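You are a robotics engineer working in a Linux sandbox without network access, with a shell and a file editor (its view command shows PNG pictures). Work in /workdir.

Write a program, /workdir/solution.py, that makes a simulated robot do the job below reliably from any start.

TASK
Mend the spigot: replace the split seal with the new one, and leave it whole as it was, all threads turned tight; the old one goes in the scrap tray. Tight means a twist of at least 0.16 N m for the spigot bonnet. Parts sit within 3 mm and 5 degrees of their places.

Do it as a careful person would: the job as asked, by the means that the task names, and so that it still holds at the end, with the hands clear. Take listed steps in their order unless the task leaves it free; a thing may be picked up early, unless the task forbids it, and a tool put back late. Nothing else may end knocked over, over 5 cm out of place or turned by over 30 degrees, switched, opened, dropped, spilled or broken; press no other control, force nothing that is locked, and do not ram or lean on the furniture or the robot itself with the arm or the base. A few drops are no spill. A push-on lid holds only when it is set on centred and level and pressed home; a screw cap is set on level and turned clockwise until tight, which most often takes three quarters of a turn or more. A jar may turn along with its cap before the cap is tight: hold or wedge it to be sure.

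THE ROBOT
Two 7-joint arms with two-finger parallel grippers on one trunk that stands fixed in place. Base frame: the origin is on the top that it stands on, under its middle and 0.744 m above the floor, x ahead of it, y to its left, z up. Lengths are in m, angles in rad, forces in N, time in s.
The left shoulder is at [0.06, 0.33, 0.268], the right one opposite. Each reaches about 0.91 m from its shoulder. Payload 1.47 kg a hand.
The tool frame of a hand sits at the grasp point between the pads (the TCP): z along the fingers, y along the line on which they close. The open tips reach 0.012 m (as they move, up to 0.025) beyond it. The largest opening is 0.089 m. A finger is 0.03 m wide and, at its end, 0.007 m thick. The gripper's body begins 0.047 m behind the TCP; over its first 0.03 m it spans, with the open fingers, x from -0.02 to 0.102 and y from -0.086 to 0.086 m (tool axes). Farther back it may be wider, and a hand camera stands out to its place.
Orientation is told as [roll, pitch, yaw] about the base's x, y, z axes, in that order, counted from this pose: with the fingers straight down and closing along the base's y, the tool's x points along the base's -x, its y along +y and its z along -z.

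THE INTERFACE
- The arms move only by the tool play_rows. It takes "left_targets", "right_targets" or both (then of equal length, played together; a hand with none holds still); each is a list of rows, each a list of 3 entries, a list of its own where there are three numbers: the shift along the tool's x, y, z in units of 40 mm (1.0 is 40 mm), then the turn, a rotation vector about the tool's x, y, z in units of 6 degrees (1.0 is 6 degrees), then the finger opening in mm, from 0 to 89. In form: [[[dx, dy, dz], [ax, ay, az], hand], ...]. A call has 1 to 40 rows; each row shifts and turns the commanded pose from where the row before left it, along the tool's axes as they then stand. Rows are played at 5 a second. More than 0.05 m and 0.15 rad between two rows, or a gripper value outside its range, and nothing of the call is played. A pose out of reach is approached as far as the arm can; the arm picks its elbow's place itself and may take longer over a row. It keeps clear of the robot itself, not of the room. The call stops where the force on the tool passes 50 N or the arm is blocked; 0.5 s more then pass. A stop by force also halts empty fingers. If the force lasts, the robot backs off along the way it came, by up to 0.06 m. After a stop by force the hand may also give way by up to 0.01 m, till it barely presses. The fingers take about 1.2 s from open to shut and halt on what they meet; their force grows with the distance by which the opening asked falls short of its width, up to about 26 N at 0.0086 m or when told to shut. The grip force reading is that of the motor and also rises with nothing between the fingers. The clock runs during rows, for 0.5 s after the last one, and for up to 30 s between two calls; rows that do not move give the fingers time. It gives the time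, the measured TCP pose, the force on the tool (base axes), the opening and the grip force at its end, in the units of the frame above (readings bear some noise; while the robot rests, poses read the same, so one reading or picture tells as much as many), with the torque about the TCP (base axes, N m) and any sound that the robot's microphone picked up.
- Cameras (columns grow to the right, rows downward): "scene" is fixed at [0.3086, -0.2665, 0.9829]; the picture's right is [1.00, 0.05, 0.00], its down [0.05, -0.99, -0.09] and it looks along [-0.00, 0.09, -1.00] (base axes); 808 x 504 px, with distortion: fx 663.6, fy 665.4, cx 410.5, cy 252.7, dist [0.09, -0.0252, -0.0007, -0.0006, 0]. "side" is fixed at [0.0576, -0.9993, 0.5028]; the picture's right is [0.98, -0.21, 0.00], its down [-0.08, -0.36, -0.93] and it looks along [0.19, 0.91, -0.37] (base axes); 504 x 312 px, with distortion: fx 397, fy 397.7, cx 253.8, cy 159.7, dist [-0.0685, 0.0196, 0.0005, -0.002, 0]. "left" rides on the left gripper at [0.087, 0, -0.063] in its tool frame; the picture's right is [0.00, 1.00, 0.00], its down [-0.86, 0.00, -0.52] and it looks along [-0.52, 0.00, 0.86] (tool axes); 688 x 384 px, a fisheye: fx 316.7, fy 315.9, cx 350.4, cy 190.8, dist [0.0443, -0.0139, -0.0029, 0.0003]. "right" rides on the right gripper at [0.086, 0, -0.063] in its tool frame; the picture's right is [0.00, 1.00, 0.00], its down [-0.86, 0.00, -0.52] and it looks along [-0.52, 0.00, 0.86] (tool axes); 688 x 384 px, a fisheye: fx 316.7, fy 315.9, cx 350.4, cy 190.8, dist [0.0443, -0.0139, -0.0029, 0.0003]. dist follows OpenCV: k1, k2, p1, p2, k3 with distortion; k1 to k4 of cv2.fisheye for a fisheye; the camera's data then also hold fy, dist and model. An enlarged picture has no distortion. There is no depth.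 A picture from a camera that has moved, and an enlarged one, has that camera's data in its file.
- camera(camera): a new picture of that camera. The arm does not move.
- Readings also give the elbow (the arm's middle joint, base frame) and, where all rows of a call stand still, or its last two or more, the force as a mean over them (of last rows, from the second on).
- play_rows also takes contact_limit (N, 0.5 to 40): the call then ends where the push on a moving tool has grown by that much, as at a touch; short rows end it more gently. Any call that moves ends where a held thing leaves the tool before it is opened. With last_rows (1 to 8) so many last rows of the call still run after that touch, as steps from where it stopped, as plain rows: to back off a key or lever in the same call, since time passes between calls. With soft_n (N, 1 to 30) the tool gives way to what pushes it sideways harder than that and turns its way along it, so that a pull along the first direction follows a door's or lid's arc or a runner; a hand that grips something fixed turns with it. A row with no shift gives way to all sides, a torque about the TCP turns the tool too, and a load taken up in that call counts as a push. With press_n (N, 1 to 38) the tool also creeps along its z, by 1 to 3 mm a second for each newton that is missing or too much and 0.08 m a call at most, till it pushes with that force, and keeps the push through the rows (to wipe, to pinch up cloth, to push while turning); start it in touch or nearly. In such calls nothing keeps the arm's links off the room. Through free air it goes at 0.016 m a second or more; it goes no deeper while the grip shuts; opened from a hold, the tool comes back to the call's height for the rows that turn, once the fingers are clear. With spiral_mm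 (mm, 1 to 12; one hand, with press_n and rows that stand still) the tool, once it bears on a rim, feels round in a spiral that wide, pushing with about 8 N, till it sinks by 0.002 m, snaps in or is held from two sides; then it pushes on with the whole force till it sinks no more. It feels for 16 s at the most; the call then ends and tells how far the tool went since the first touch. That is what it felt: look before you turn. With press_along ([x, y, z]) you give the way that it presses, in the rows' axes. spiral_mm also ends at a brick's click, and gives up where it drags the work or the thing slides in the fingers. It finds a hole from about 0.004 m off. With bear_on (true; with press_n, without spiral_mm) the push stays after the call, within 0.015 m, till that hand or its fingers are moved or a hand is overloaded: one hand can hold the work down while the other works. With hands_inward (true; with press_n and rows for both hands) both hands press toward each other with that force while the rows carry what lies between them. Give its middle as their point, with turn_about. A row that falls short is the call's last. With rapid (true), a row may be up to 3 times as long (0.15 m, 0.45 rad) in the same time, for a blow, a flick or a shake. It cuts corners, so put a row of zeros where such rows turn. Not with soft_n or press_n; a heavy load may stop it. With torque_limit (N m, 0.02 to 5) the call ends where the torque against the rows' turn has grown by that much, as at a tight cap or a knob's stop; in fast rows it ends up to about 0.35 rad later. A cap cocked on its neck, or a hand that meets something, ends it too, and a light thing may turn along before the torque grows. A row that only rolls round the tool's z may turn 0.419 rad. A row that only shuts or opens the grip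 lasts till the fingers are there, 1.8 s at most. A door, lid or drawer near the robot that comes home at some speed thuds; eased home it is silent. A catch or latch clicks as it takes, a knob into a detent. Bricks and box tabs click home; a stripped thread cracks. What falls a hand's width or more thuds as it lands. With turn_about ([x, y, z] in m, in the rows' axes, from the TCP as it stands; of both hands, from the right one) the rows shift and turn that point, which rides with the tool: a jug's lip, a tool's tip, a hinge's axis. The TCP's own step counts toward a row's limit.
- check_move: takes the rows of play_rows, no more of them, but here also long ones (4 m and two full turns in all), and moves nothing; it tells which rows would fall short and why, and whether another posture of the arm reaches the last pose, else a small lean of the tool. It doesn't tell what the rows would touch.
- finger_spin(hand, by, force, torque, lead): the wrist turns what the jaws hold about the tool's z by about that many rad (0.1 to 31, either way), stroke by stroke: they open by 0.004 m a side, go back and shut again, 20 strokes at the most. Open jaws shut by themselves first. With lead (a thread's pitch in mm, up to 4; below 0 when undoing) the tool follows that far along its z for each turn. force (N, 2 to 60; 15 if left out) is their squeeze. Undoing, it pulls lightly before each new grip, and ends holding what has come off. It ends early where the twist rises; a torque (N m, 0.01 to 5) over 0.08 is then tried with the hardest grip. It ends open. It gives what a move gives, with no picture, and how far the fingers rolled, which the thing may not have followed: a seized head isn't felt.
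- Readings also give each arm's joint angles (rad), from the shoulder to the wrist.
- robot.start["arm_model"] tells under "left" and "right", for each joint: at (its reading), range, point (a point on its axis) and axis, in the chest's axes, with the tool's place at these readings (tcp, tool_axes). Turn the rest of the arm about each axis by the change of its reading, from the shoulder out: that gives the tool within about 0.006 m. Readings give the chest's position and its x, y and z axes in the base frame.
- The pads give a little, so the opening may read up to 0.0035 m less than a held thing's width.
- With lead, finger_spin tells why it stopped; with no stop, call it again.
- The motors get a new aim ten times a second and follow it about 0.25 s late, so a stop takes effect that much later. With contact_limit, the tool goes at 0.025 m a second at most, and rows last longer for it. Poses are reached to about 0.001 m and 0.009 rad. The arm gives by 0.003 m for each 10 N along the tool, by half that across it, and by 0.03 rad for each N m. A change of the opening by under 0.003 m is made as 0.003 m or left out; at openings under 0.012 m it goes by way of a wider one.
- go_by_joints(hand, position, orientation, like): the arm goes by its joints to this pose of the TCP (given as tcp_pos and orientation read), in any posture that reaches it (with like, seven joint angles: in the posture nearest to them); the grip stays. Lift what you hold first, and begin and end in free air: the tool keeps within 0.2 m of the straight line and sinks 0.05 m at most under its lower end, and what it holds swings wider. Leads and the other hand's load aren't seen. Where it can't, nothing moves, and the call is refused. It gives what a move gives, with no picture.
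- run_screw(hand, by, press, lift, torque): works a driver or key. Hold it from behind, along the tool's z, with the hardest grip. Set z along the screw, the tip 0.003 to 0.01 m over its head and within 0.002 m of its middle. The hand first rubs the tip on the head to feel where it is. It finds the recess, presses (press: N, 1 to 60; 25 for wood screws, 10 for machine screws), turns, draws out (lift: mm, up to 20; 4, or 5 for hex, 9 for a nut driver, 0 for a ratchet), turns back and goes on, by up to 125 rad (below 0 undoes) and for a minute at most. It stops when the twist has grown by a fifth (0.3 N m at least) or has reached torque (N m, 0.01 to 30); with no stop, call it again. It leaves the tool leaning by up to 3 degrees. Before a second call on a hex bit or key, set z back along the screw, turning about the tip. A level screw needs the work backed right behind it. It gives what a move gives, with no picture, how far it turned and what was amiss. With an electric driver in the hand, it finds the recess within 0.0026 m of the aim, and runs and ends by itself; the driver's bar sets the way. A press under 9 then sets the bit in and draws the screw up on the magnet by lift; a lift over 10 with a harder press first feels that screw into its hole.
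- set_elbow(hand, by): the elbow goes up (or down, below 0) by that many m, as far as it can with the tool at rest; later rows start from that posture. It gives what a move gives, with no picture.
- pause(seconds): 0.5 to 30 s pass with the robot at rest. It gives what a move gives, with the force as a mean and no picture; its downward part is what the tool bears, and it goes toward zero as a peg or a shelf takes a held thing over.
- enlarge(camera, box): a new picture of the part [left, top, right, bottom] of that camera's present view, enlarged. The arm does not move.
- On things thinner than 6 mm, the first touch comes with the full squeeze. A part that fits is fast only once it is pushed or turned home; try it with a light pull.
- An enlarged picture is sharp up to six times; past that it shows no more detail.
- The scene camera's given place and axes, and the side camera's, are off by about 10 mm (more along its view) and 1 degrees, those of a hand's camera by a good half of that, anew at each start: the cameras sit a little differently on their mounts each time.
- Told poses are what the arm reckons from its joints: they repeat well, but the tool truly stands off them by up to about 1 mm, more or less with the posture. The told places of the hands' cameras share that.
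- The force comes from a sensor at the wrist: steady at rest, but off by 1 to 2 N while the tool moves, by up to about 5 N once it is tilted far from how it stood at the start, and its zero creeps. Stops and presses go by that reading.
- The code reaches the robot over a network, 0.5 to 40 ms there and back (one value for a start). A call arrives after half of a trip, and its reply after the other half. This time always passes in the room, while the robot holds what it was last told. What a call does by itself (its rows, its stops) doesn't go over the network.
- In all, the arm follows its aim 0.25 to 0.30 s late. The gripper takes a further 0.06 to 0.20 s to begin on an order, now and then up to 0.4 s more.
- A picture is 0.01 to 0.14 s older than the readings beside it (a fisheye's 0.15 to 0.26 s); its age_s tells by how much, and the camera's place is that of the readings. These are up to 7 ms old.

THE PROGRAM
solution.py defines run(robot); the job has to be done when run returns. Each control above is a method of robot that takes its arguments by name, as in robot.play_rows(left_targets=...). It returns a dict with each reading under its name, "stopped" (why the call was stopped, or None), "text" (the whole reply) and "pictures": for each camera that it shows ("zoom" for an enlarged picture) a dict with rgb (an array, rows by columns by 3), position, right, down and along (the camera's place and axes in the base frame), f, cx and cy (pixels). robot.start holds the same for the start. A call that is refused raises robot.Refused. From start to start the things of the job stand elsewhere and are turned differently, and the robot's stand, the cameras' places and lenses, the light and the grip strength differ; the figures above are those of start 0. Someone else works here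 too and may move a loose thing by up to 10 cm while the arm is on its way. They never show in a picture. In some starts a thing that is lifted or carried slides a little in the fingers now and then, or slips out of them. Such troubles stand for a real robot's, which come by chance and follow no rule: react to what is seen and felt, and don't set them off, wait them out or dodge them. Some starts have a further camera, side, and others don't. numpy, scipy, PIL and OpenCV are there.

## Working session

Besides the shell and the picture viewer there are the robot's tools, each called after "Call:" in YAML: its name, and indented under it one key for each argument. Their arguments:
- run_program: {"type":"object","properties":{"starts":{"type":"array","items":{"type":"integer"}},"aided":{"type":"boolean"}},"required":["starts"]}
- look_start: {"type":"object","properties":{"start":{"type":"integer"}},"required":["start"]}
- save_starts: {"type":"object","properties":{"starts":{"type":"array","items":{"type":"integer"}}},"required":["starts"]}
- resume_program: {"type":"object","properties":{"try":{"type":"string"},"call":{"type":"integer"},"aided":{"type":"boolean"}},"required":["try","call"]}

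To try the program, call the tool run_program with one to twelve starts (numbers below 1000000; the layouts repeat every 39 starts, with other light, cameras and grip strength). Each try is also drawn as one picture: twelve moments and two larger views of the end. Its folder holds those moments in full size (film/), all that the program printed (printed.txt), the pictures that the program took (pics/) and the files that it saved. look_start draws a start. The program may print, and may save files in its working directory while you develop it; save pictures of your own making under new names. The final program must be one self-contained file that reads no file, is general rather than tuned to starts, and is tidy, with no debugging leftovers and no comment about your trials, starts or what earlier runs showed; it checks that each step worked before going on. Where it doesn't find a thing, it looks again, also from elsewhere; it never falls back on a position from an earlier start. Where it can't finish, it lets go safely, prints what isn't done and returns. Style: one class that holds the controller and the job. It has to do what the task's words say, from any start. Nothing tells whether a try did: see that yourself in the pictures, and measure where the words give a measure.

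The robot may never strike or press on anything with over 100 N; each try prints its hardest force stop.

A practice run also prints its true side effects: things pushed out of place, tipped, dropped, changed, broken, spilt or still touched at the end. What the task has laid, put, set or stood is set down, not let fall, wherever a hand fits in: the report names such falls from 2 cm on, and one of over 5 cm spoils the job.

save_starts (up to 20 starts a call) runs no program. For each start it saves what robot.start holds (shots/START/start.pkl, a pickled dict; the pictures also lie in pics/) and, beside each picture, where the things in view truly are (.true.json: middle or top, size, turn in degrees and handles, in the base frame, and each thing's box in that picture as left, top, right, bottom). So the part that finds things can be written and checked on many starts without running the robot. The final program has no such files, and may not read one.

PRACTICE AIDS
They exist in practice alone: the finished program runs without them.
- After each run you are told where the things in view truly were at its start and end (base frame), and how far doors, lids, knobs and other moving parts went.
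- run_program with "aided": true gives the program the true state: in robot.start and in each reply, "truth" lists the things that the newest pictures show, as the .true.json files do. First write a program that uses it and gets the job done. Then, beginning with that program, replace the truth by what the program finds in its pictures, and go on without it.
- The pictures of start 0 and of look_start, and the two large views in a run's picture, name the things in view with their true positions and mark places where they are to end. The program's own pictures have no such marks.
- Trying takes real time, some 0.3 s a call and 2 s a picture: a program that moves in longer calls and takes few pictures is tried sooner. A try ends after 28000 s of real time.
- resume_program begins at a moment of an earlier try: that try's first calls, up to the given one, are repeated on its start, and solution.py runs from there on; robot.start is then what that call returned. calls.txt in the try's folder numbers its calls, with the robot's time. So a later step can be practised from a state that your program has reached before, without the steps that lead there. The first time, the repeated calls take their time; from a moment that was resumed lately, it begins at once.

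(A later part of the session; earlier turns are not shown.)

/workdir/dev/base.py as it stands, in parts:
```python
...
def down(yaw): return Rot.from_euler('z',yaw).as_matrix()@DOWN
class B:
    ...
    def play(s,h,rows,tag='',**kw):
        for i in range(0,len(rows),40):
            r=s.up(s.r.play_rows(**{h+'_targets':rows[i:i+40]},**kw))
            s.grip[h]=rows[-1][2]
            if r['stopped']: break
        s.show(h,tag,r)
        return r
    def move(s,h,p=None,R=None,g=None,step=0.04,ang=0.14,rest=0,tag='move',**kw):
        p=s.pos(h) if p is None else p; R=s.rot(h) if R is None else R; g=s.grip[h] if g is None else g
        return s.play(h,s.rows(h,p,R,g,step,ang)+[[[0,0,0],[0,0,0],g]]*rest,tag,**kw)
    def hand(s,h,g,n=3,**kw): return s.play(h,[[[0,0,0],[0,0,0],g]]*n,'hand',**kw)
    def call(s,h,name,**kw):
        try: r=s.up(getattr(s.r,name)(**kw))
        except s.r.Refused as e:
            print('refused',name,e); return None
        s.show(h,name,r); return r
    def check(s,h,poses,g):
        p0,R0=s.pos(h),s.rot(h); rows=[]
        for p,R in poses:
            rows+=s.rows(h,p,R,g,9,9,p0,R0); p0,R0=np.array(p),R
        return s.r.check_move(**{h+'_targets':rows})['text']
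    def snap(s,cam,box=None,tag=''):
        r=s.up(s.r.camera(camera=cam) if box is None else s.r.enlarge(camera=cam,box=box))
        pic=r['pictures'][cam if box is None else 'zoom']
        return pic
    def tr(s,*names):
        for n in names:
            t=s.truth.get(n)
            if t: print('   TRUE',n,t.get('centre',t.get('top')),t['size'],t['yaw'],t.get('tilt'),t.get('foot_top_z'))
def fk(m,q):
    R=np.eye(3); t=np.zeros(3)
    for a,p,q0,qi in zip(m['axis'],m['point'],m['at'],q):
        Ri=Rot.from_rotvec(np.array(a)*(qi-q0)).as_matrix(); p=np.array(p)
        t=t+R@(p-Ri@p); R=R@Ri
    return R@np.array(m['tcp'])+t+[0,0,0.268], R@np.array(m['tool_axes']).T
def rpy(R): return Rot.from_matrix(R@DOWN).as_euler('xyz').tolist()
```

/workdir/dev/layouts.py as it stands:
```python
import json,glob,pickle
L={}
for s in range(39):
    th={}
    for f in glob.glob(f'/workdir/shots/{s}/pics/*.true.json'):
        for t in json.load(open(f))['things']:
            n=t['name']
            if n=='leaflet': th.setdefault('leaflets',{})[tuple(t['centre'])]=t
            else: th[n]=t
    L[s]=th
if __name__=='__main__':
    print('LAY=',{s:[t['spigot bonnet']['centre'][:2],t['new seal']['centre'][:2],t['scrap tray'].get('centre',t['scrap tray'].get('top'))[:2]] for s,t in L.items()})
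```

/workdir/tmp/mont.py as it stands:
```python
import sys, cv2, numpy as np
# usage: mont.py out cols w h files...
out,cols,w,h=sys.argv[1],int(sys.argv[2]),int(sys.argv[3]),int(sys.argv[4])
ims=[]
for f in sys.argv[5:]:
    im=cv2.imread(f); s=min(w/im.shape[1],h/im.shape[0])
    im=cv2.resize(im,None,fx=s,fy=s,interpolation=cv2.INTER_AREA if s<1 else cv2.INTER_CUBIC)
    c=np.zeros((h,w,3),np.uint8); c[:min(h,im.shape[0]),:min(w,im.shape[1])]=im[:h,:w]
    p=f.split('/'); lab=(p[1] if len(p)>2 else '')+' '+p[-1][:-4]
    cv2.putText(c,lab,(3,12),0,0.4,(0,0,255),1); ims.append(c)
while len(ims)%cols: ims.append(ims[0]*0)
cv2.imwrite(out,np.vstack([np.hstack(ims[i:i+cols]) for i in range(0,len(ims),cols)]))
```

Call:
run_program:
  starts: [8]

```text
start 8: the program ran to its end; ended at 17 s after 116 calls; force stops 0; side effects: none; picture: runs/009_start8/film.png
truly, at the start (base frame, m): new seal middle [0.085, -0.216, 0.019], turned 42.0 degrees; spigot bonnet middle [0.162, -0.242, 0.101], turned -99.0 degrees; scrap tray top [0.117, -0.069, 0.002], turned 64.0 degrees; leaflet middle [0.416, -0.266, 0.13], turned -94.0 degrees; portion ring middle [0.374, 0.018, 0.005], turned -99.0 degrees; pump plunger middle [0.457, 0.091, 0.05], turned -99.0 degrees; collar nut middle [0.357, 0.102, 0.009], turned -99.0 degrees; pump head middle [0.255, 0.098, 0.013], turned -9.0 degrees
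truly, at the end (base frame, m): new seal middle [0.085, -0.216, 0.019], turned 42.0 degrees; spigot bonnet middle [0.162, -0.242, 0.101], turned -99.0 degrees; scrap tray top [0.117, -0.069, 0.002], turned 64.0 degrees; leaflet middle [0.416, -0.266, 0.13], turned -94.0 degrees; portion ring middle [0.374, 0.018, 0.005], turned -99.0 degrees; scrap tray middle [0.117, -0.069, 0.009], turned -116.0 degrees; pump head middle [0.255, 0.098, 0.013], turned -9.0 degrees; collar nut middle [0.357, 0.102, 0.009], turned -99.0 degrees; pump plunger middle [0.457, 0.091, 0.05], turned -99.0 degrees
f=0.0 j7=1.316 stop=None 
[1.382, -0.204, -2.859, 1.302, -0.024, 1.639, 1.316]
-10 ['0.130a', '0.126a', '0.210?(row 1: the arm is stretched; short by 0.035 m and', '0.210?(row 1: the arm is stretched; short by 0.067 m and', '0.210?(row 1: the arm is stretched; short by 0.009 m and', '0.210?(row 1: the arm is stretched; short by 0.008 m and', '0.210?(row 1: the arm is stretched; short by 0.009 m and', '0.210?(row 1: the arm is stretched; short by 0.009 m and', '0.210?(row 1: the arm is stretched; short by 0.009 m and', '0.210?(row 1: joint 7 at its end (1 is at the shoulder);', '0.210?(row 1: the arm is stretched; short by 0.025 m and']
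15 ["0.122?(row 23: the arm would meet the robot's body; shor", "0.126?(row 22: the arm would meet the robot's body; shor", "0.106?(row 27: the arm would meet the robot's body; shor", "0.094?(row 30: the arm would meet the robot's body; shor", '0.118a', '0.118a', "0.138?(row 19: the arm would meet the robot's body; shor", "0.154?(row 15: the arm would meet the robot's body; shor", "0.130?(row 21: the arm would meet the robot's body; shor", '0.170a', '0.130a']
40 ["0.118?(row 24: the arm would meet the robot's body; shor", "0.122?(row 23: the arm would meet the robot's body; shor", "0.102?(row 28: the arm would meet the robot's body; shor", "0.090?(row 31: the arm would meet the robot's body; shor", '0.118a', '0.118a', "0.134?(row 20: the arm would meet the robot's body; shor", "0.150?(row 16: the arm would meet the robot's body; shor", "0.126?(row 22: the arm would meet the robot's body; shor", '0.170a', '0.130a']
60 ["0.114?(row 25: the arm would meet the robot's body; shor", "0.122?(row 23: the arm would meet the robot's body; shor", "0.098?(row 29: the arm would meet the robot's body; shor", "0.086?(row 32: the arm would meet the robot's body; shor", '0.122a', '0.118a', "0.130?(row 21: the arm would meet the robot's body; shor", "0.146?(row 17: the arm would meet the robot's body; shor", "0.126?(row 22: the arm would meet the robot's body; shor", '0.174a', '0.126a']
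80 ["0.118?(row 24: the arm would meet the robot's body; shor", "0.134?(row 20: the arm would meet the robot's body; shor", "0.102?(row 28: the arm would meet the robot's body; shor", "0.094?(row 30: the arm would meet the robot's body; shor", '0.122a', '0.114a', "0.142?(row 18: the arm would meet the robot's body; shor", "0.142?(row 18: the arm would meet the robot's body; shor", "0.122?(row 23: the arm would meet the robot's body; shor", '0.162a', '0.122a']
```

```bash
cd /workdir; cut -c1-290 runs/009_start8/printed.txt | head -6;  python3 tmp/mont.py tmp/a.png 2 600 380 $(ls runs/009_start8/pics/*.png | tail -2)
```

```text
[move] t=2.8 p=[0.2998, -0.0502, 0.3598] o=[0.002, 0.0, 1.502] F=[-0.2, -0.3, -0.1] T=[0.04, -0.03, 0.0] gap=0.0887 gf=0.1 j7=-0.649 stop=None 
[move] t=5.7 p=[0.2697, -0.1, 0.3598] o=[-0.002, 0.0, 3.142] F=[0.2, 0.0, -0.4] T=[0.0, 0.04, 0.01] gap=0.0887 gf=0.1 j7=1.119 stop=None 
[0.785, 0.007, 0.333, 1.655, -0.003, 1.482, 1.119]
[go_by_joints] t=9.3 p=[-0.0902, -0.7699, 0.4162] o=[0.003, 0.003, -0.059] F=[-0.1, 0.1, 0.0] T=[0.0, -0.01, 0.01] gap=0.0887 gf=0.0 j7=1.306 stop=None 
[-2.684, 0.005, 0.791, 1.494, -0.007, 1.646, 1.306]
-10 ["0.126?(row 22: the arm would meet the robot's body; shor", "0.122?(row 23: the arm would meet the robot's body; shor", '0.210?(row 1: the arm is stretched; short by 0.035 m and', '0.210?(row 1: the arm is stretched; short by 0.067 m and', '0.210?(row 1: the arm is stretched; short by
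```

View /workdir/tmp/a.png

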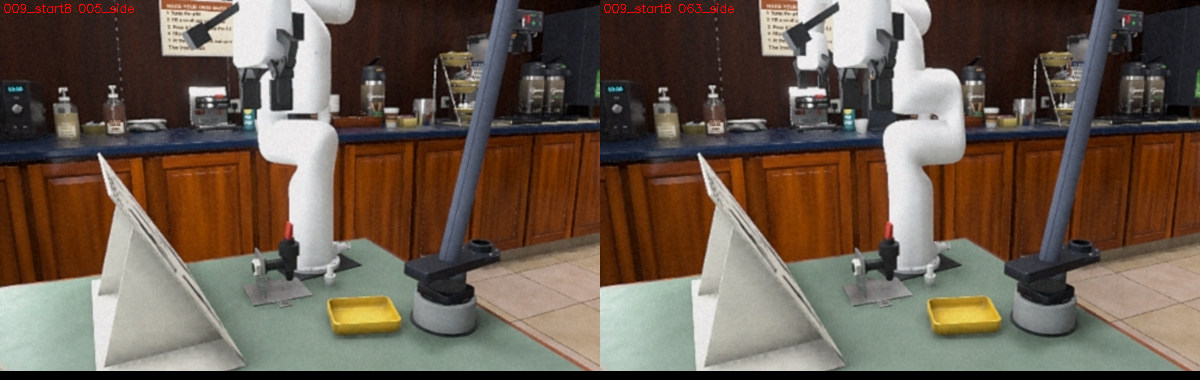

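```bash
cd /workdir/dev; python3 - <<'E'
from layouts import L
import numpy as np
for s,t in L.items():
    o=f'{s:2d} '
    sp=np.array(t['spigot bonnet']['centre'][:2])
    lf=min(t['leaflets'].values(),key=lambda l:np.linalg.norm(np.array(l['centre'][:2])-sp))
    a=np.radians(lf['yaw']); ex=np.array([np.cos(a),np.sin(a)]); ey=np.array([-ex[1],ex[0]])
    for n in ('spigot bonnet','new seal','scrap tray'):
        p=np.array(t[n].get('centre',t[n].get('top'))[:2]); d=p-lf['centre'][:2]
        o+='| L%.3f R%.3f@%4d M%.2f lf(%5.2f,%.3f) '%(np.hypot(*(p-[.06,.33])),np.hypot(*(p-[.06,-.33])),np.degrees(np.arctan2(p[1]+.33,p[0]-.06)),np.hypot(*p),d@ex,-d@ey-0.0965)
        if n=='new seal': o+='sp%.3f'%np.linalg.norm(p-sp)
    print(o)
print(L[17]['leaflets'])
E
```

```text
 0 | L0.563 R0.241@  33 M0.33 lf(-0.05,0.146) | L0.705 R0.265@   1 M0.46 lf( 0.10,0.146) sp0.143| L0.666 R0.141@   3 M0.38 lf( 0.04,0.256) 
 1 | L0.986 R0.465@ -31 M0.73 lf( 0.50,0.341) | L1.116 R0.611@ -32 M0.88 lf( 0.64,0.283) sp0.147| L0.886 R0.329@ -33 M0.61 lf( 0.39,0.417) 
 2 | L0.537 R0.241@  40 M0.30 lf(-0.00,0.121) | L0.553 R0.154@  48 M0.27 lf( 0.02,0.209) sp0.092| L0.384 R0.323@  67 M0.19 lf(-0.15,0.156) 
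 3 | L0.644 R0.160@  12 M0.37 lf( 0.04,0.146) | L0.797 R0.175@ -46 M0.49 lf( 0.21,0.173) sp0.167| L0.473 R0.236@  59 M0.22 lf(-0.13,0.189) 
 4 | L0.599 R0.182@  27 M0.33 lf( 0.04,0.231) | L0.701 R0.210@  -2 M0.43 lf( 0.13,0.176) sp0.104| L0.469 R0.225@  63 M0.20 lf(-0.07,0.301) 
 5 | L0.611 R0.161@  24 M0.33 lf( 0.09,0.257) | L0.774 R0.157@ -41 M0.47 lf( 0.27,0.231) sp0.174| L0.498 R0.333@  42 M0.32 lf(-0.09,0.212) 
 6 | L0.589 R0.166@  31 M0.31 lf( 0.05,0.171) | L0.724 R0.273@  -2 M0.48 lf( 0.14,0.036) sp0.165| L0.449 R0.227@  72 M0.17 lf(-0.08,0.247) 
 7 | L0.539 R0.241@  39 M0.30 lf( 0.08,0.167) | L0.574 R0.150@  40 M0.29 lf( 0.15,0.231) sp0.092| L0.380 R0.404@  58 M0.27 lf(-0.11,0.165) 
 8 | L0.581 R0.135@  40 M0.29 lf(-0.01,0.159) | L0.547 R0.117@  77 M0.23 lf(-0.03,0.237) sp0.081| L0.403 R0.267@  77 M0.14 lf(-0.18,0.216) 
 9 | L0.492 R0.228@  54 M0.24 lf(-0.00,0.211) | L0.640 R0.179@  14 M0.37 lf( 0.14,0.200) sp0.148| L0.346 R0.424@  62 M0.26 lf(-0.17,0.108) 
10 | L0.559 R0.182@  40 M0.29 lf( 0.04,0.165) | L0.481 R0.273@  50 M0.26 lf(-0.05,0.127) sp0.099| L0.454 R0.206@  87 M0.14 lf(-0.05,0.290) 
11 | L0.507 R0.263@  45 M0.28 lf( 0.08,0.184) | L0.395 R0.340@  61 M0.22 lf(-0.03,0.209) sp0.113| L0.638 R0.255@  16 M0.40 lf( 0.20,0.121) 
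12 | L0.597 R0.196@  26 M0.34 lf( 0.06,0.122) | L0.700 R0.190@  -4 M0.42 lf( 0.16,0.092) sp0.104| L0.440 R0.301@  56 M0.24 lf(-0.09,0.158) 
13 | L0.497 R0.289@  45 M0.29 lf( 0.05,0.146) | L0.598 R0.251@  25 M0.36 lf( 0.15,0.132) sp0.102| L0.368 R0.371@  63 M0.23 lf(-0.08,0.169) 
14 | L0.536 R0.255@  39 M0.31 lf( 0.05,0.154) | L0.582 R0.176@  33 M0.31 lf( 0.11,0.208) sp0.082| L0.355 R0.353@  68 M0.19 lf(-0.12,0.211) 
15 | L0.521 R0.194@  51 M0.25 lf( 0.03,0.196) | L0.695 R0.137@  -9 M0.40 lf( 0.20,0.178) sp0.176| L0.341 R0.333@  78 M0.13 lf(-0.14,0.252) 
16 | L0.582 R0.140@  38 M0.30 lf( 0.02,0.135) | L0.548 R0.119@  71 M0.24 lf( 0.01,0.209) sp0.075| L0.456 R0.303@  52 M0.26 lf(-0.14,0.089) 
17 | L0.693 R1.268@  69 M1.00 lf( 0.02,0.193) | L0.726 R1.260@  64 M1.01 lf(-0.09,0.204) sp0.109| L0.767 R1.378@  73 M1.09 lf( 0.15,0.273) 
18 | L0.513 R0.210@  51 M0.25 lf( 0.03,0.160) | L0.609 R0.127@  28 M0.32 lf( 0.14,0.169) sp0.105| L0.354 R0.389@  64 M0.23 lf(-0.16,0.140) 
19 | L0.537 R0.225@  41 M0.29 lf(-0.08,0.217) | L0.625 R0.292@  19 M0.41 lf(-0.00,0.129) sp0.119| L0.413 R0.409@  53 M0.31 lf(-0.23,0.091) 
20 | L0.548 R0.236@  37 M0.31 lf(-0.00,0.269) | L0.643 R0.179@  13 M0.37 lf( 0.10,0.284) sp0.105| L0.372 R0.353@  64 M0.21 lf(-0.18,0.299) 
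21 | L0.485 R0.225@  57 M0.23 lf( 0.05,0.155) | L0.452 R0.211@  82 M0.15 lf( 0.03,0.246) sp0.093| L0.337 R0.392@  66 M0.22 lf(-0.12,0.118) 
22 | L0.539 R0.256@  38 M0.31 lf( 0.02,0.201) | L0.451 R0.273@  58 M0.23 lf(-0.06,0.252) sp0.092| L0.360 R0.341@  69 M0.18 lf(-0.15,0.270) 
23 | L0.510 R0.230@  48 M0.26 lf( 0.10,0.226) | L0.624 R0.170@  19 M0.35 lf( 0.21,0.204) sp0.116| L0.413 R0.372@  55 M0.27 lf(-0.04,0.182) 
24 | L0.509 R0.260@  45 M0.28 lf( 0.01,0.133) | L0.668 R0.202@   6 M0.40 lf( 0.17,0.135) sp0.163| L0.539 R0.156@  55 M0.25 lf( 0.05,0.234) 
25 | L0.529 R0.212@  45 M0.27 lf( 0.01,0.140) | L0.618 R0.124@  24 M0.33 lf( 0.11,0.170) sp0.106| L0.389 R0.287@  75 M0.14 lf(-0.11,0.222) 
26 | L0.533 R0.237@  41 M0.29 lf(-0.03,0.157) | L0.695 R0.232@   1 M0.44 lf( 0.13,0.138) sp0.162| L0.439 R0.230@  76 M0.15 lf(-0.12,0.264) 
27 | L0.525 R0.237@  43 M0.28 lf( 0.07,0.129) | L0.624 R0.150@  20 M0.34 lf( 0.19,0.141) sp0.116| L0.385 R0.303@  71 M0.16 lf(-0.04,0.221) 
28 | L0.591 R0.170@  30 M0.32 lf( 0.03,0.115) | L0.524 R0.154@  65 M0.23 lf(-0.01,0.203) sp0.098| L0.440 R0.269@  62 M0.21 lf(-0.12,0.156) 
29 | L0.543 R0.167@  49 M0.26 lf( 0.11,0.246) | L0.493 R0.181@  70 M0.20 lf( 0.09,0.308) sp0.065| L0.402 R0.312@  64 M0.20 lf(-0.04,0.281) 
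30 | L0.746 R0.235@ -12 M0.48 lf( 0.04,0.216) | L0.803 R0.190@ -43 M0.50 lf( 0.10,0.326) sp0.123| L0.615 R0.298@  21 M0.40 lf(-0.10,0.131) 
31 | L0.533 R0.230@  42 M0.29 lf(-0.00,0.125) | L0.668 R0.259@   9 M0.43 lf( 0.12,0.058) sp0.141| L0.402 R0.301@  66 M0.19 lf(-0.13,0.155) 
32 | L0.877 R0.403@ -18 M0.64 lf( 0.04,0.177) | L1.039 R0.558@ -26 M0.81 lf( 0.21,0.160) sp0.169| L0.717 R0.336@   4 M0.50 lf(-0.11,0.118) 
33 | L0.873 R0.435@ -13 M0.65 lf( 0.01,0.204) | L1.025 R0.542@ -26 M0.79 lf( 0.15,0.248) sp0.153| L0.688 R0.320@   8 M0.47 lf(-0.18,0.184) 
34 | L0.573 R0.190@  34 M0.31 lf(-0.01,0.250) | L0.701 R0.199@  -3 M0.43 lf( 0.12,0.211) sp0.128| L0.459 R0.228@  67 M0.19 lf(-0.11,0.314) 
35 | L0.591 R0.233@  27 M0.35 lf(-0.00,0.152) | L0.677 R0.181@   2 M0.40 lf( 0.09,0.189) sp0.101| L0.456 R0.231@  67 M0.19 lf(-0.12,0.259) 
36 | L0.510 R0.257@  45 M0.28 lf(-0.01,0.208) | L0.634 R0.136@  16 M0.35 lf( 0.11,0.295) sp0.153| L0.332 R0.350@  75 M0.15 lf(-0.19,0.260) 
37 | L0.572 R0.151@  40 M0.29 lf( 0.05,0.219) | L0.676 R0.221@   5 M0.42 lf( 0.10,0.095) sp0.132| L0.516 R0.144@  92 M0.19 lf( 0.04,0.348) 
38 | L0.564 R0.166@  41 M0.29 lf(-0.04,0.235) | L0.634 R0.305@  18 M0.42 lf(-0.03,0.069) sp0.167| L0.468 R0.369@  46 M0.32 lf(-0.20,0.104) 
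{(0.297, 0.119, 0.13): {'name': 'leaflet', 'centre': [0.297, 0.119, 0.13], 'size': [0.42, 0.193, 0.265], 'yaw': -34.0, 'tilt': 0, 'foot_top_z': [-0.003, 0.262], 'box': [-12, -167, 243, 334]}, (0.374, 0.599, 0.13): {'name': 'leaflet', 'centre': [0.374, 0.599, 0.13], 'size': [0.42, 0.193, 0.265], 'yaw': 147.0, 'tilt': 0, 'foot_top_z': [-0.003, 0.262], 'box': [278, -167, 711, 357]}, (0.684, 0.212, 0.13): {'name': 'leaflet', 'centre': [0.684, 0.212, 0.13], 'size': [0.42, 0.193, 0.265], 'yaw': 146.0, 'tilt': 0, 'foot_top_z': [-0.003, 0.262], 'box': [82, 152, 299, 405]}}
```

```bash
cd /workdir; tail -1 runs/007_start33/calls.txt; cat > dev/e1.py <<'E'
def run(robot):
    b=B(robot); h='right'
    Z=-0.007
    c=np.array([0.482,-0.434,0]); R=down(0)
    b.move(h,c+[0,0,0.15])
    q=np.array([0.623,-0.558,0])
    b.move(h,q+[0,0,0.145],R); b.move(h,q+[0,0,Z+0.054],R,step=0.01,rest=3); b.move(h,q+[0,0,Z+0.054],R,rest=2)
    b.hand(h,0,1); b.move(h,q+[0,0,0.145],R,step=0.02); b.move(h,c+[0,0,0.145],R,step=0.02,rest=3); b.tr('new seal')
    b.move(h,c+[0,0,0.135],R,step=0.004,rest=3); b.tr('new seal')
    b.snap(h,[260,160,440,340])
    for k in range(14):
        b.play(h,[[[0,0,0.025],[0,0,0],0]]*3+[[[0,0,0],[0,0,0],0]]*3,'push'); b.tr('new seal')
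        if b.st[h+'_ft_force'][2]>25: break
    b.hand(h,30,1); b.move(h,c+[0,0,0.13],step=0.01); b.tr('new seal')
    b.snap(h,[280,160,420,300])
    b.move(h,c+[0,0,0.15],g=60)
    q=np.array(b.truth['spigot bonnet']['centre'])*[1,1,0]
    b.move(h,q+[0,0,0.15],R); b.tr('spigot bonnet'); b.move(h,q+[0,0,Z+0.0265],R,step=0.01,rest=3);b.move(h,q+[0,0,Z+0.0265],R,rest=2)
    b.hand(h,0,1); b.move(h,q+[0,0,0.14],R,step=0.02); b.move(h,c+[0,0,0.14],down(2.8),step=0.02,rest=3); b.tr('spigot bonnet')
    b.move(h,c+[0,0,0.115],down(2.8),step=0.004,rest=3); b.tr('spigot bonnet')
    for k in range(14):
        b.play(h,[[[0,0,0.025],[0,0,0],0]]*3+[[[0,0,0],[0,0,0],0]]*3,'push'); b.tr('spigot bonnet')
        if b.st[h+'_ft_force'][2]>3: break
    for k in range(7):
        b.play(h,[[[0,0,0.0008],[0,0,1],0]]*4+[[[0,0,0],[0,0,0],0]]*3,'turn'); b.tr('spigot bonnet')
    for k in range(4):
        r=b.call(h,'finger_spin',hand=h,by=7,force=15,torque=0.25,lead=2);b.tr('spigot bonnet')
        if r['stopped']: break
E
cat dev/base.py dev/e1.py > solution.py
cat > tmp/v.sh <<'E'
sed -E 's/ o=\[[^]]*\]//; s/stop=None//; s/\[0.022, 0.022, 0.043\]//; s/\[0.04, 0.04, 0.062\]//; s/ gf=[^ ]*//; s/ t=[^ ]*//; s/, /,/g' $1/printed.txt | tr '\n' '~' | sed 's/~   TRUE [a-z]* [a-z]*/ ::/g' | tr '~' '\n'
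E
```

```text
92 269.8 s enlarge
```

Call:
resume_program:
  try: "007_start33"
  call: 91
  aided: true

```text
start 33: the program ran to its end; ended at 443 s after 50 calls; force stops 0; side effects: none; picture: runs/010_start33/film.png
truly, at the start (base frame, m): new seal middle [0.545, -0.573, 0.015], turned 87.0 degrees; spigot bonnet middle [0.482, -0.434, 0.097], turned -48.0 degrees; scrap tray top [0.376, -0.281, -0.003], turned 104.0 degrees; pump plunger middle [0.41, 0.006, 0.045], turned -48.0 degrees; collar nut middle [0.339, -0.065, 0.005], turned -48.0 degrees; syrup server middle [0.26, 0.038, 0.043], turned -48.0 degrees; portion ring middle [0.415, -0.104, 0.0], turned -48.0 degrees; pump head middle [0.278, -0.146, 0.008], turned 42.0 degrees; leaflet middle [0.475, 0.231, 0.126], turned -48.0 degrees; valve ball middle [0.18, -0.06, 0.006], turned -48.0 degrees; valve ball middle [0.153, -0.03, 0.006], turned -48.0 degrees; ball rest middle [0.167, -0.045, -0.003], turned -48.0 degrees; pump cylinder middle [0.232, 0.189, 0.044], turned -48.0 degrees; scrap tray middle [0.376, -0.281, 0.004], turned -76.0 degrees; leaflet middle [0.704, -0.231, 0.126], turned -49.0 degrees
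truly, at the end (base frame, m): new seal middle [0.622, -0.558, 0.015], turned 99.0 degrees; spigot bonnet middle [0.482, -0.434, 0.097], turned -154.0 degrees; split seal middle [0.377, -0.281, 0.019], turned -50.0 degrees; scrap tray top [0.376, -0.281, -0.003], turned 104.0 degrees; scrap tray middle [0.376, -0.281, 0.004], turned -76.0 degrees; pump plunger middle [0.41, 0.006, 0.045], turned -48.0 degrees; leaflet middle [0.704, -0.231, 0.126], turned -49.0 degrees; collar nut middle [0.339, -0.065, 0.005], turned -48.0 degrees; syrup server middle [0.26, 0.038, 0.043], turned -48.0 degrees; portion ring middle [0.415, -0.104, 0.0], turned -48.0 degrees; pump head middle [0.278, -0.146, 0.008], turned 42.0 degrees; leaflet middle [0.475, 0.231, 0.126], turned -48.0 degrees; valve ball middle [0.18, -0.06, 0.006], turned -48.0 degrees; valve ball middle [0.153, -0.03, 0.006], turned -48.0 degrees; ball rest middle [0.167, -0.045, -0.003], turned -48.0 degrees; pump cylinder middle [0.232, 0.189, 0.044], turned -48.0 degrees
5] T=[0.07, 0.14, 0.01] gap=0.0384 gf=27.0 j7=0.014 stop=None 
   TRUE spigot bonnet [0.482, -0.434, 0.103] [0.04, 0.04, 0.062] -178.0 0 [0.072, 0.134]
[turn] t=348.6 p=[0.4817, -0.433, 0.0983] o=[-0.005, -0.003, 1.962] F=[-4.3, 2.7, 4.3] T=[-0.06, 0.0, 0.01] gap=0.0384 gf=27.2 j7=0.372 stop=None 
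   TRUE spigot bonnet [0.482, -0.434, 0.102] [0.04, 0.04, 0.062] 158.0 0 [0.071, 0.133]
[turn] t=350.6 p=[0.482, -0.433, 0.0981] o=[-0.007, -0.004, 1.543] F=[-3.5, 3.9, 4.1] T=[-0.13, 0.0, 0.01] gap=0.0388 gf=27.5 j7=0.735 stop=None 
   TRUE spigot bonnet [0.482, -0.434, 0.102] [0.04, 0.04, 0.062] 134.0 0 [0.071, 0.133]
[turn] t=352.5 p=[0.4821, -0.433, 0.0982] o=[-0.007, -0.004, 1.129] F=[-2.3, 3.9, 3.7] T=[-0.04, 0.05, 0.02] gap=0.0388 gf=27.5 j7=1.103 stop=None 
   TRUE spigot bonnet [0.482, -0.434, 0.102] [0.04, 0.04, 0.062] 110.0 0 [0.071, 0.133]
[turn] t=354.4 p=[0.4823, -0.4332, 0.0981] o=[-0.005, -0.005, 0.71] F=[-2.3, 4.0, 3.6] T=[-0.03, 0.04, 0.03] gap=0.0384 gf=26.8 j7=1.48 stop=None 
   TRUE spigot bonnet [0.482, -0.434, 0.102] [0.04, 0.04, 0.062] 86.0 0 [0.071, 0.133]
[turn] t=356.4 p=[0.4825, -0.4335, 0.0979] o=[-0.005, -0.005, 0.286] F=[1.5, 2.4, -0.1] T=[-0.06, 0.03, 0.03] gap=0.0384 gf=27.1 j7=1.874 stop=None 
   TRUE spigot bonnet [0.482, -0.434, 0.102] [0.04, 0.04, 0.062] 62.0 0 [0.071, 0.133]
[turn] t=358.4 p=[0.4828, -0.4337, 0.0974] o=[-0.004, -0.005, -0.133] F=[2.3, 2.2, 0.1] T=[-0.08, 0.01, 0.03] gap=0.0384 gf=27.2 j7=2.271 stop=None 
   TRUE spigot bonnet [0.482, -0.434, 0.102] [0.04, 0.04, 0.062] 37.0 0 [0.071, 0.133]
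[finger_spin] t=396.3 p=[0.4819, -0.4337, 0.0952] o=[-0.012, 0.003, 2.288] F=[0.0, -0.1, 0.3] T=[-0.02, -0.01, 0.0] gap=0.058 gf=0.0 j7=0.154 stop=None fingers rolled: 6.999 | strokes: 4
   TRUE spigot bonnet [0.482, -0.434, 0.1] [0.04, 0.04, 0.062] -4.0 0 [0.069, 0.131]
[finger_spin] t=427.9 p=[0.4834, -0.4327, 0.0955] o=[-0.014, -0.007, 1.574] F=[0.1, 0.1, -0.1] T=[-0.04, 0.01, -0.02] gap=0.058 gf=0.0 j7=0.757 stop=None fingers rolled: 6.999 | strokes: 4
   TRUE spigot bonnet [0.482, -0.434, 0.097] [0.04, 0.04, 0.062] -46.0 0 [0.066, 0.128]
[finger_spin] t=443.3 p=[0.4821, -0.4341, 0.0943] o=[0.003, -0.016, -0.32] F=[0.0, 0.1, -0.1] T=[-0.03, -0.01, -0.01] gap=0.058 gf=0.0 j7=2.468 stop=the twist at the wrist rose to the torque asked for fingers rolled: 1.431 | strokes: 3 | stopped: the twist at the wrist rose to the torque asked for
   TRUE spigot bonnet [0.482, -0.434, 0.097] [0.04, 0.04, 0.062] -154.0 0 [0.066, 0.128]
```

```bash
cd /workdir; sh tmp/v.sh runs/010_start33 | grep -v '^\[move\]' | cut -c1-250 | head -34
```

```text
[hand] p=[0.6236,-0.5578,0.0469] F=[0.4,0.3,0.8] T=[-0.02,0.0,0.0] gap=0.0116 j7=2.155  
[push] p=[0.4823,-0.4339,0.1323] F=[0.1,0.1,0.3] T=[-0.03,0.02,0.0] gap=0.0 j7=2.14   :: [0.622,-0.558,0.015]  99.0 0 [-0.007,0.036]
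[push] p=[0.4824,-0.4339,0.1291] F=[0.1,0.2,0.1] T=[-0.05,0.02,0.0] gap=0.0 j7=2.131   :: [0.622,-0.558,0.015]  99.0 0 [-0.007,0.036]
[push] p=[0.4827,-0.4337,0.1261] F=[0.0,0.3,0.4] T=[-0.07,0.0,0.0] gap=0.0 j7=2.129   :: [0.622,-0.558,0.015]  99.0 0 [-0.007,0.036]
[push] p=[0.4822,-0.434,0.123] F=[0.1,0.3,0.2] T=[-0.05,0.02,0.0] gap=0.0 j7=2.126   :: [0.622,-0.558,0.015]  99.0 0 [-0.007,0.036]
[push] p=[0.4824,-0.4341,0.1208] F=[0.0,0.0,0.3] T=[-0.02,0.0,0.0] gap=0.0 j7=2.126   :: [0.622,-0.558,0.015]  99.0 0 [-0.007,0.036]
[push] p=[0.4828,-0.4341,0.1172] F=[0.2,0.1,0.2] T=[-0.02,0.03,0.0] gap=0.0 j7=2.124   :: [0.622,-0.558,0.015]  99.0 0 [-0.007,0.036]
[push] p=[0.4826,-0.4338,0.1143] F=[0.1,0.1,0.3] T=[-0.02,0.02,0.0] gap=0.0 j7=2.122   :: [0.622,-0.558,0.015]  99.0 0 [-0.007,0.036]
[push] p=[0.4824,-0.434,0.1104] F=[0.1,0.0,0.1] T=[-0.01,0.02,0.0] gap=0.0 j7=2.119   :: [0.622,-0.558,0.015]  99.0 0 [-0.007,0.036]
[push] p=[0.4827,-0.434,0.1082] F=[0.0,0.2,0.1] T=[-0.05,0.02,0.0] gap=0.0 j7=2.119   :: [0.622,-0.558,0.015]  99.0 0 [-0.007,0.036]
[push] p=[0.4827,-0.434,0.1054] F=[0.2,0.2,0.2] T=[-0.05,0.03,0.0] gap=0.0 j7=2.117   :: [0.622,-0.558,0.015]  99.0 0 [-0.007,0.036]
[push] p=[0.4824,-0.4345,0.1017] F=[0.4,0.4,0.9] T=[-0.06,0.06,-0.01] gap=0.0 j7=2.114   :: [0.622,-0.558,0.015]  99.0 0 [-0.007,0.036]
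[push] p=[0.4824,-0.4345,0.1017] F=[-2.0,1.9,7.2] T=[-0.02,0.13,-0.01] gap=0.0 j7=2.114   :: [0.622,-0.558,0.015]  99.0 0 [-0.007,0.036]
[push] p=[0.4824,-0.4345,0.1017] F=[-4.6,3.7,13.7] T=[0.01,0.2,0.0] gap=0.0 j7=2.114   :: [0.622,-0.558,0.015]  99.0 0 [-0.007,0.036]
[push] p=[0.4824,-0.4346,0.1017] F=[-7.2,5.6,20.2] T=[0.04,0.25,-0.01] gap=0.0 j7=2.114   :: [0.622,-0.558,0.015]  99.0 0 [-0.007,0.036]
[hand] p=[0.4823,-0.4345,0.1016] F=[0.3,0.2,0.2] T=[-0.05,0.04,-0.01] gap=0.03 j7=2.114  
[hand] p=[0.4026,-0.5212,0.0202] F=[0.2,0.1,0.4] T=[-0.03,0.06,0.0] gap=0.0384 j7=1.775  
[push] p=[0.4821,-0.4339,0.1126] F=[0.1,0.0,-0.1] T=[-0.03,0.01,0.0] gap=0.0384 j7=-0.302   :: [0.483,-0.434,0.117]  -155.0 0 [0.086,0.148]
[push] p=[0.4824,-0.434,0.1091] F=[0.0,0.1,0.0] T=[-0.04,0.0,0.0] gap=0.0384 j7=-0.307   :: [0.483,-0.434,0.113]  -155.0 0 [0.082,0.144]
[push] p=[0.482,-0.434,0.106] F=[-0.1,-0.2,-0.1] T=[0.0,-0.02,0.0] gap=0.0384 j7=-0.311   :: [0.483,-0.434,0.11]  -155.0 0 [0.079,0.141]
[push] p=[0.4819,-0.4338,0.1034] F=[0.2,0.1,0.0] T=[-0.03,0.03,0.0] gap=0.0384 j7=-0.316   :: [0.483,-0.434,0.108]  -155.0 0 [0.077,0.139]
[push] p=[0.4812,-0.434,0.0996] F=[-1.8,1.4,-0.4] T=[0.01,0.11,0.0] gap=0.0384 j7=-0.321   :: [0.482,-0.434,0.104]  -155.0 1 [0.072,0.136]
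[push] p=[0.4809,-0.4335,0.0983] F=[-4.2,2.3,4.1] T=[0.04,0.13,-0.02] gap=0.0384 j7=-0.323   :: [0.482,-0.434,0.103]  -155.0 0 [0.072,0.134]
[turn] p=[0.4811,-0.4331,0.0982] F=[-5.5,3.6,5.5] T=[0.07,0.14,0.01] gap=0.0384 j7=0.014   :: [0.482,-0.434,0.103]  -178.0 0 [0.072,0.134]
[turn] p=[0.4817,-0.433,0.0983] F=[-4.3,2.7,4.3] T=[-0.06,0.0,0.01] gap=0.0384 j7=0.372   :: [0.482,-0.434,0.102]  158.0 0 [0.071,0.133]
[turn] p=[0.482,-0.433,0.0981] F=[-3.5,3.9,4.1] T=[-0.13,0.0,0.01] gap=0.0388 j7=0.735   :: [0.482,-0.434,0.102]  134.0 0 [0.071,0.133]
[turn] p=[0.4821,-0.433,0.0982] F=[-2.3,3.9,3.7] T=[-0.04,0.05,0.02] gap=0.0388 j7=1.103   :: [0.482,-0.434,0.102]  110.0 0 [0.071,0.133]
[turn] p=[0.4823,-0.4332,0.0981] F=[-2.3,4.0,3.6] T=[-0.03,0.04,0.03] gap=0.0384 j7=1.48   :: [0.482,-0.434,0.102]  86.0 0 [0.071,0.133]
[turn] p=[0.4825,-0.4335,0.0979] F=[1.5,2.4,-0.1] T=[-0.06,0.03,0.03] gap=0.0384 j7=1.874   :: [0.482,-0.434,0.102]  62.0 0 [0.071,0.133]
[turn] p=[0.4828,-0.4337,0.0974] F=[2.3,2.2,0.1] T=[-0.08,0.01,0.03] gap=0.0384 j7=2.271   :: [0.482,-0.434,0.102]  37.0 0 [0.071,0.133]
[finger_spin] p=[0.4819,-0.4337,0.0952] F=[0.0,-0.1,0.3] T=[-0.02,-0.01,0.0] gap=0.058 j7=0.154  fingers rolled: 6.999 | strokes: 4 :: [0.482,-0.434,0.1]  -4.0 0 [0.069,0.131]
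[finger_spin] p=[0.4834,-0.4327,0.0955] F=[0.1,0.1,-0.1] T=[-0.04,0.01,-0.02] gap=0.058 j7=0.757  fingers rolled: 6.999 | strokes: 4 :: [0.482,-0.434,0.097]  -46.0 0 [0.066,0.128]
[finger_spin] p=[0.4821,-0.4341,0.0943] F=[0.0,0.1,-0.1] T=[-0.03,-0.01,-0.01] gap=0.058 j7=2.468 stop=the twist at the wrist rose to the torque asked for fingers rolled: 1.431 | strokes: 3 | stopped: the twist at the wrist rose to the torque asked f
```

```bash
cd /workdir; sh tmp/v.sh runs/010_start33 | cut -c1-330 | sed -n '5,8p'; grep -n . runs/010_start33/calls.txt | sed -n '96,98p;$p'; cat > dev/e1.py <<'E'
def run(robot):
    b=B(robot); h='right'
    b.hand(h,0,1)
    for sgn,n,d in ((-1,10,0.5),(1,22,0.5),(1,4,2)):
      for k in range(n):
        b.play(h,[[[0,0,0],[0,0,sgn*d/2],0]]*2+[[[0,0,0],[0,0,0],0]]*3,'turn%d'%sgn); b.tr('spigot bonnet')
    b.hand(h,55,1)
E
cat dev/base.py dev/e1.py > solution.py
```

```text
[hand] p=[0.6236,-0.5578,0.0469] F=[0.4,0.3,0.8] T=[-0.02,0.0,0.0] gap=0.0116 j7=2.155  
[move] p=[0.6228,-0.5577,0.1408] F=[0.0,0.1,0.5] T=[-0.03,-0.01,-0.02] gap=0.0 j7=2.197 stop=stopped in row 5 (right hand): the held thing left the tool; the commanded pose is now the measured one stopped in row 5 (right hand): the held thing left the tool; the commanded pose is now the measured one
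[move] p=[0.4813,-0.4339,0.145] F=[0.3,0.1,0.2] T=[-0.03,0.03,0.0] gap=0.0 j7=2.145   :: [0.622,-0.558,0.015]  99.0 0 [-0.007,0.036]
[move] p=[0.482,-0.4336,0.135] F=[0.0,0.2,0.4] T=[-0.04,-0.01,0.0] gap=0.0 j7=2.14   :: [0.622,-0.558,0.015]  99.0 0 [-0.007,0.036]
96:96 281.4 s play_rows
97:97 282.8 s play_rows
98:98 286.0 s play_rows
141:141 443.3 s finger_spin
```

Call:
resume_program:
  try: "010_start33"
  call: 141
  aided: true

```text
start 33: the program ran to its end; ended at 497 s after 38 calls; force stops 0; side effects: none; picture: runs/011_start33/film.png
truly, at the start (base frame, m): new seal middle [0.545, -0.573, 0.015], turned 87.0 degrees; spigot bonnet middle [0.482, -0.434, 0.097], turned -48.0 degrees; scrap tray top [0.376, -0.281, -0.003], turned 104.0 degrees; pump plunger middle [0.41, 0.006, 0.045], turned -48.0 degrees; collar nut middle [0.339, -0.065, 0.005], turned -48.0 degrees; syrup server middle [0.26, 0.038, 0.043], turned -48.0 degrees; portion ring middle [0.415, -0.104, 0.0], turned -48.0 degrees; pump head middle [0.278, -0.146, 0.008], turned 42.0 degrees; leaflet middle [0.475, 0.231, 0.126], turned -48.0 degrees; valve ball middle [0.18, -0.06, 0.006], turned -48.0 degrees; valve ball middle [0.153, -0.03, 0.006], turned -48.0 degrees; ball rest middle [0.167, -0.045, -0.003], turned -48.0 degrees; pump cylinder middle [0.232, 0.189, 0.044], turned -48.0 degrees; scrap tray middle [0.376, -0.281, 0.004], turned -76.0 degrees; leaflet middle [0.704, -0.231, 0.126], turned -49.0 degrees
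truly, at the end (base frame, m): new seal middle [0.482, -0.434, 0.073], turned 97.0 degrees; spigot bonnet middle [0.482, -0.434, 0.097], turned -156.0 degrees; split seal middle [0.377, -0.281, 0.019], turned -50.0 degrees; scrap tray top [0.376, -0.281, -0.003], turned 104.0 degrees; scrap tray middle [0.376, -0.281, 0.004], turned -76.0 degrees; pump plunger middle [0.41, 0.006, 0.045], turned -48.0 degrees; leaflet middle [0.704, -0.231, 0.126], turned -49.0 degrees; collar nut middle [0.339, -0.065, 0.005], turned -48.0 degrees; syrup server middle [0.26, 0.038, 0.043], turned -48.0 degrees; portion ring middle [0.415, -0.104, 0.0], turned -48.0 degrees; pump head middle [0.278, -0.146, 0.008], turned 42.0 degrees; leaflet middle [0.475, 0.231, 0.126], turned -48.0 degrees; valve ball middle [0.18, -0.06, 0.006], turned -48.0 degrees; valve ball middle [0.153, -0.03, 0.006], turned -48.0 degrees; ball rest middle [0.167, -0.045, -0.003], turned -48.0 degrees; pump cylinder middle [0.232, 0.189, 0.044], turned -48.0 degrees
=[-0.03, -0.02, 0.11] gap=0.0392 gf=27.9 j7=2.946 stop=None 
   TRUE spigot bonnet [0.482, -0.434, 0.097] [0.04, 0.04, 0.062] -156.0 0 [0.066, 0.128]
[turn1] t=490.0 p=[0.4817, -0.4334, 0.0987] o=[-0.003, 0.007, -0.867] F=[-0.1, -0.3, 0.1] T=[0.0, -0.02, 0.24] gap=0.0388 gf=27.0 j7=2.997 stop=None 
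   TRUE spigot bonnet [0.482, -0.434, 0.097] [0.04, 0.04, 0.062] -156.0 0 [0.066, 0.128]
[turn1] t=491.5 p=[0.4819, -0.4336, 0.0987] o=[-0.004, 0.007, -0.908] F=[0.1, -1.4, 0.0] T=[-0.02, -0.02, 0.62] gap=0.0388 gf=27.5 j7=3.035 stop=None 
   TRUE spigot bonnet [0.482, -0.434, 0.097] [0.04, 0.04, 0.062] -156.0 0 [0.066, 0.128]
[turn1] t=493.1 p=[0.4817, -0.4333, 0.0986] o=[0.0, 0.01, -0.963] F=[-3.0, 1.3, 1.1] T=[0.05, -0.04, 0.54] gap=0.0392 gf=27.7 j7=3.04 stop=None 
   TRUE spigot bonnet [0.482, -0.434, 0.097] [0.04, 0.04, 0.062] -156.0 0 [0.066, 0.128]
[turn1] t=493.8 p=[0.4817, -0.4334, 0.0986] o=[0.002, 0.01, -0.965] F=[-2.7, 1.5, 1.0] T=[0.05, -0.05, 0.47] gap=0.0392 gf=28.1 j7=3.04 stop=None right hand out of reach, approached as far as the arm can: row 1 (row 1: the arm would meet the other arm; short by 0.0 m and 0.105 rad)
   TRUE spigot bonnet [0.482, -0.434, 0.097] [0.04, 0.04, 0.062] -156.0 0 [0.066, 0.128]
[turn1] t=494.6 p=[0.4817, -0.4334, 0.0986] o=[0.002, 0.01, -0.965] F=[-3.0, 1.5, 0.9] T=[0.04, -0.08, 0.45] gap=0.0392 gf=27.6 j7=3.04 stop=None right hand out of reach, approached as far as the arm can: row 1 (row 1: the arm would meet the other arm; short by 0.0 m and 0.105 rad)
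   TRUE spigot bonnet [0.482, -0.434, 0.097] [0.04, 0.04, 0.062] -156.0 0 [0.066, 0.128]
[turn1] t=495.3 p=[0.4817, -0.4334, 0.0986] o=[0.002, 0.01, -0.965] F=[-2.9, 1.3, 0.9] T=[0.06, -0.12, 0.54] gap=0.0392 gf=28.2 j7=3.04 stop=None right hand out of reach, approached as far as the arm can: row 1 (row 1: the arm would meet the other arm; short by 0.0 m and 0.105 rad)
   TRUE spigot bonnet [0.482, -0.434, 0.097] [0.04, 0.04, 0.062] -156.0 0 [0.066, 0.128]
[turn1] t=496.1 p=[0.4817, -0.4334, 0.0986] o=[0.002, 0.009, -0.967] F=[-2.8, 1.5, 1.0] T=[0.07, -0.08, 0.39] gap=0.0392 gf=27.4 j7=3.042 stop=None right hand out of reach, approached as far as the arm can: row 1 (row 1: the arm would meet the other arm; short by 0.0 m and 0.105 rad)
   TRUE spigot bonnet [0.482, -0.434, 0.097] [0.04, 0.04, 0.062] -156.0 0 [0.066, 0.128]
[hand] t=497.2 p=[0.4822, -0.4337, 0.0986] o=[-0.007, 0.007, -0.984] F=[0.0, 0.2, 0.2] T=[-0.05, -0.01, 0.0] gap=0.0545 gf=0.0 j7=3.065 stop=None
```

```bash
cd /workdir; sed -E 's/.*(turn-?1|hand).* o=\[[^,]*, [^,]*, ([^]]*)\].*T=\[[^,]*, [^,]*, ([^]]*)\].*gap=([^ ]*).*stop=/\1 \2 Tz \3 \4 /; s/.*0.062\] ([^ ]*) .*/ yaw \1/' runs/011_start33/printed.txt | tr '\n' '~' | sed 's/~ yaw/ yaw/g; s/None//g' | tr '~' ';'
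```

```text
hand -0.353 Tz -0.01 0.0384  ;turn-1 -0.31 Tz -0.3 0.0384   yaw -153.0;turn-1 -0.258 Tz -0.28 0.0384   yaw -150.0;turn-1 -0.202 Tz -0.24 0.0384   yaw -147.0;turn-1 -0.148 Tz -0.2 0.0384   yaw -144.0;turn-1 -0.098 Tz -0.18 0.0384   yaw -141.0;turn-1 -0.047 Tz -0.16 0.0384   yaw -138.0;turn-1 0.005 Tz -0.11 0.0384   yaw -135.0;turn-1 0.063 Tz -0.07 0.0384   yaw -132.0;turn-1 0.113 Tz -0.05 0.0384   yaw -129.0;turn-1 0.166 Tz -0.02 0.0384   yaw -126.0;turn1 0.119 Tz 0.02 0.0384   yaw -128.0;turn1 0.066 Tz 0.07 0.0384   yaw -131.0;turn1 0.019 Tz 0.08 0.0384   yaw -134.0;turn1 -0.033 Tz 0.13 0.0384   yaw -137.0;turn1 -0.087 Tz 0.16 0.0384   yaw -140.0;turn1 -0.139 Tz 0.18 0.0384   yaw -143.0;turn1 -0.19 Tz 0.22 0.0384   yaw -146.0;turn1 -0.241 Tz 0.25 0.0384   yaw -149.0;turn1 -0.292 Tz 0.29 0.0384   yaw -152.0;turn1 -0.344 Tz 0.29 0.0384   yaw -155.0;turn1 -0.384 Tz 0.66 0.0388   yaw -156.0;turn1 -0.436 Tz 0.65 0.0392   yaw -156.0;turn1 -0.494 Tz 0.53 0.0396   yaw -156.0;turn1 -0.548 Tz 0.46 0.0396   yaw -156.0;turn1 -0.602 Tz 0.42 0.04   yaw -156.0;turn1 -0.658 Tz 0.29 0.04   yaw -156.0;turn1 -0.709 Tz 0.3 0.0396   yaw -156.0;turn1 -0.761 Tz 0.22 0.0396   yaw -156.0;turn1 -0.816 Tz 0.11 0.0392   yaw -156.0;turn1 -0.867 Tz 0.24 0.0388   yaw -156.0;turn1 -0.908 Tz 0.62 0.0388   yaw -156.0;turn1 -0.963 Tz 0.54 0.0392   yaw -156.0;turn1 -0.965 Tz 0.47 0.0392  right hand out of reach, approached as far as the arm can: row 1 (row 1: the arm would meet the other arm; short by 0.0 m and 0.105 rad) yaw -156.0;turn1 -0.965 Tz 0.45 0.0392  right hand out of reach, approached as far as the arm can: row 1 (row 1: the arm would meet the other arm; short by 0.0 m and 0.105 rad) yaw -156.0;turn1 -0.965 Tz 0.54 0.0392  right hand out of reach, approached as far as the arm can: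 row 1 (row 1: the arm would meet the other arm; short by 0.0 m and 0.105 rad) yaw -156.0;turn1 -0.967 Tz 0.39 0.0392  right hand out of reach, approached as far as the arm can: row 1 (row 1: the arm would meet the other arm; short by 0.0 m and 0.105 rad) yaw -156.0;hand -0.984 Tz 0.0 0.0545  ;
```

```bash
cd /workdir; cat > dev/e1.py <<'E'
import re,time
from scipy.optimize import least_squares
def bad(t):
    m=re.search(r'row ([0-9, ]+)',t)
    return [int(x) for x in m.group(1).replace(',',' ').split()] if m else []
def probe(b,h,taus):
    for th in (-45,12,55):
      for z,g in ((0.05,30),(0.098,50),(0.16,40)):
        out=[]
        for tau in taus:
            u=np.array([np.cos(np.radians(th)),np.sin(np.radians(th)),0])
            R=down(np.radians(th+180+tau))
            rs=np.arange(0.32,0.11,-0.006)
            t=b.check(h,[(np.array([0.06,-0.33,z])+r*u,R) for r in rs],g)
            k=bad(t)
            out.append('%d: %.3f%s'%(tau,rs[k[0]-1], t[t.find('(')+7:].split(';')[0][-16:]) if k else '%d: ok'%tau)
        print(th,z,out)
def run(robot):
    b=B(robot); M=robot.start['arm_model']
    h='right'
    b.move('left',[0.35,0.3,0.42])
    b.move(h,[0.3,-0.55,0.36]);b.move(h,[0.36,-0.33,0.36])
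    print(b.st['right_joint angles'])
    probe(b,h,(180,90,-90,30,-30))
    for j5 in (3.0,-3.0):
        q=[0,0,0,1.7,j5,-1.44,0]
        p,R=fk(M['right'],q); print(p,rpy(R))
        b.call('right','go_by_joints',hand='right',position=[0.34,-0.33,0.36],orientation=[0,0,0],like=q)
        print(b.st['right_joint angles'])
        b.snap('side')
        probe(b,h,(180,90,-90,30,-30))
E
(cat dev/base.py; cat dev/e1.py) > solution.py
```

```text
(no output)
```

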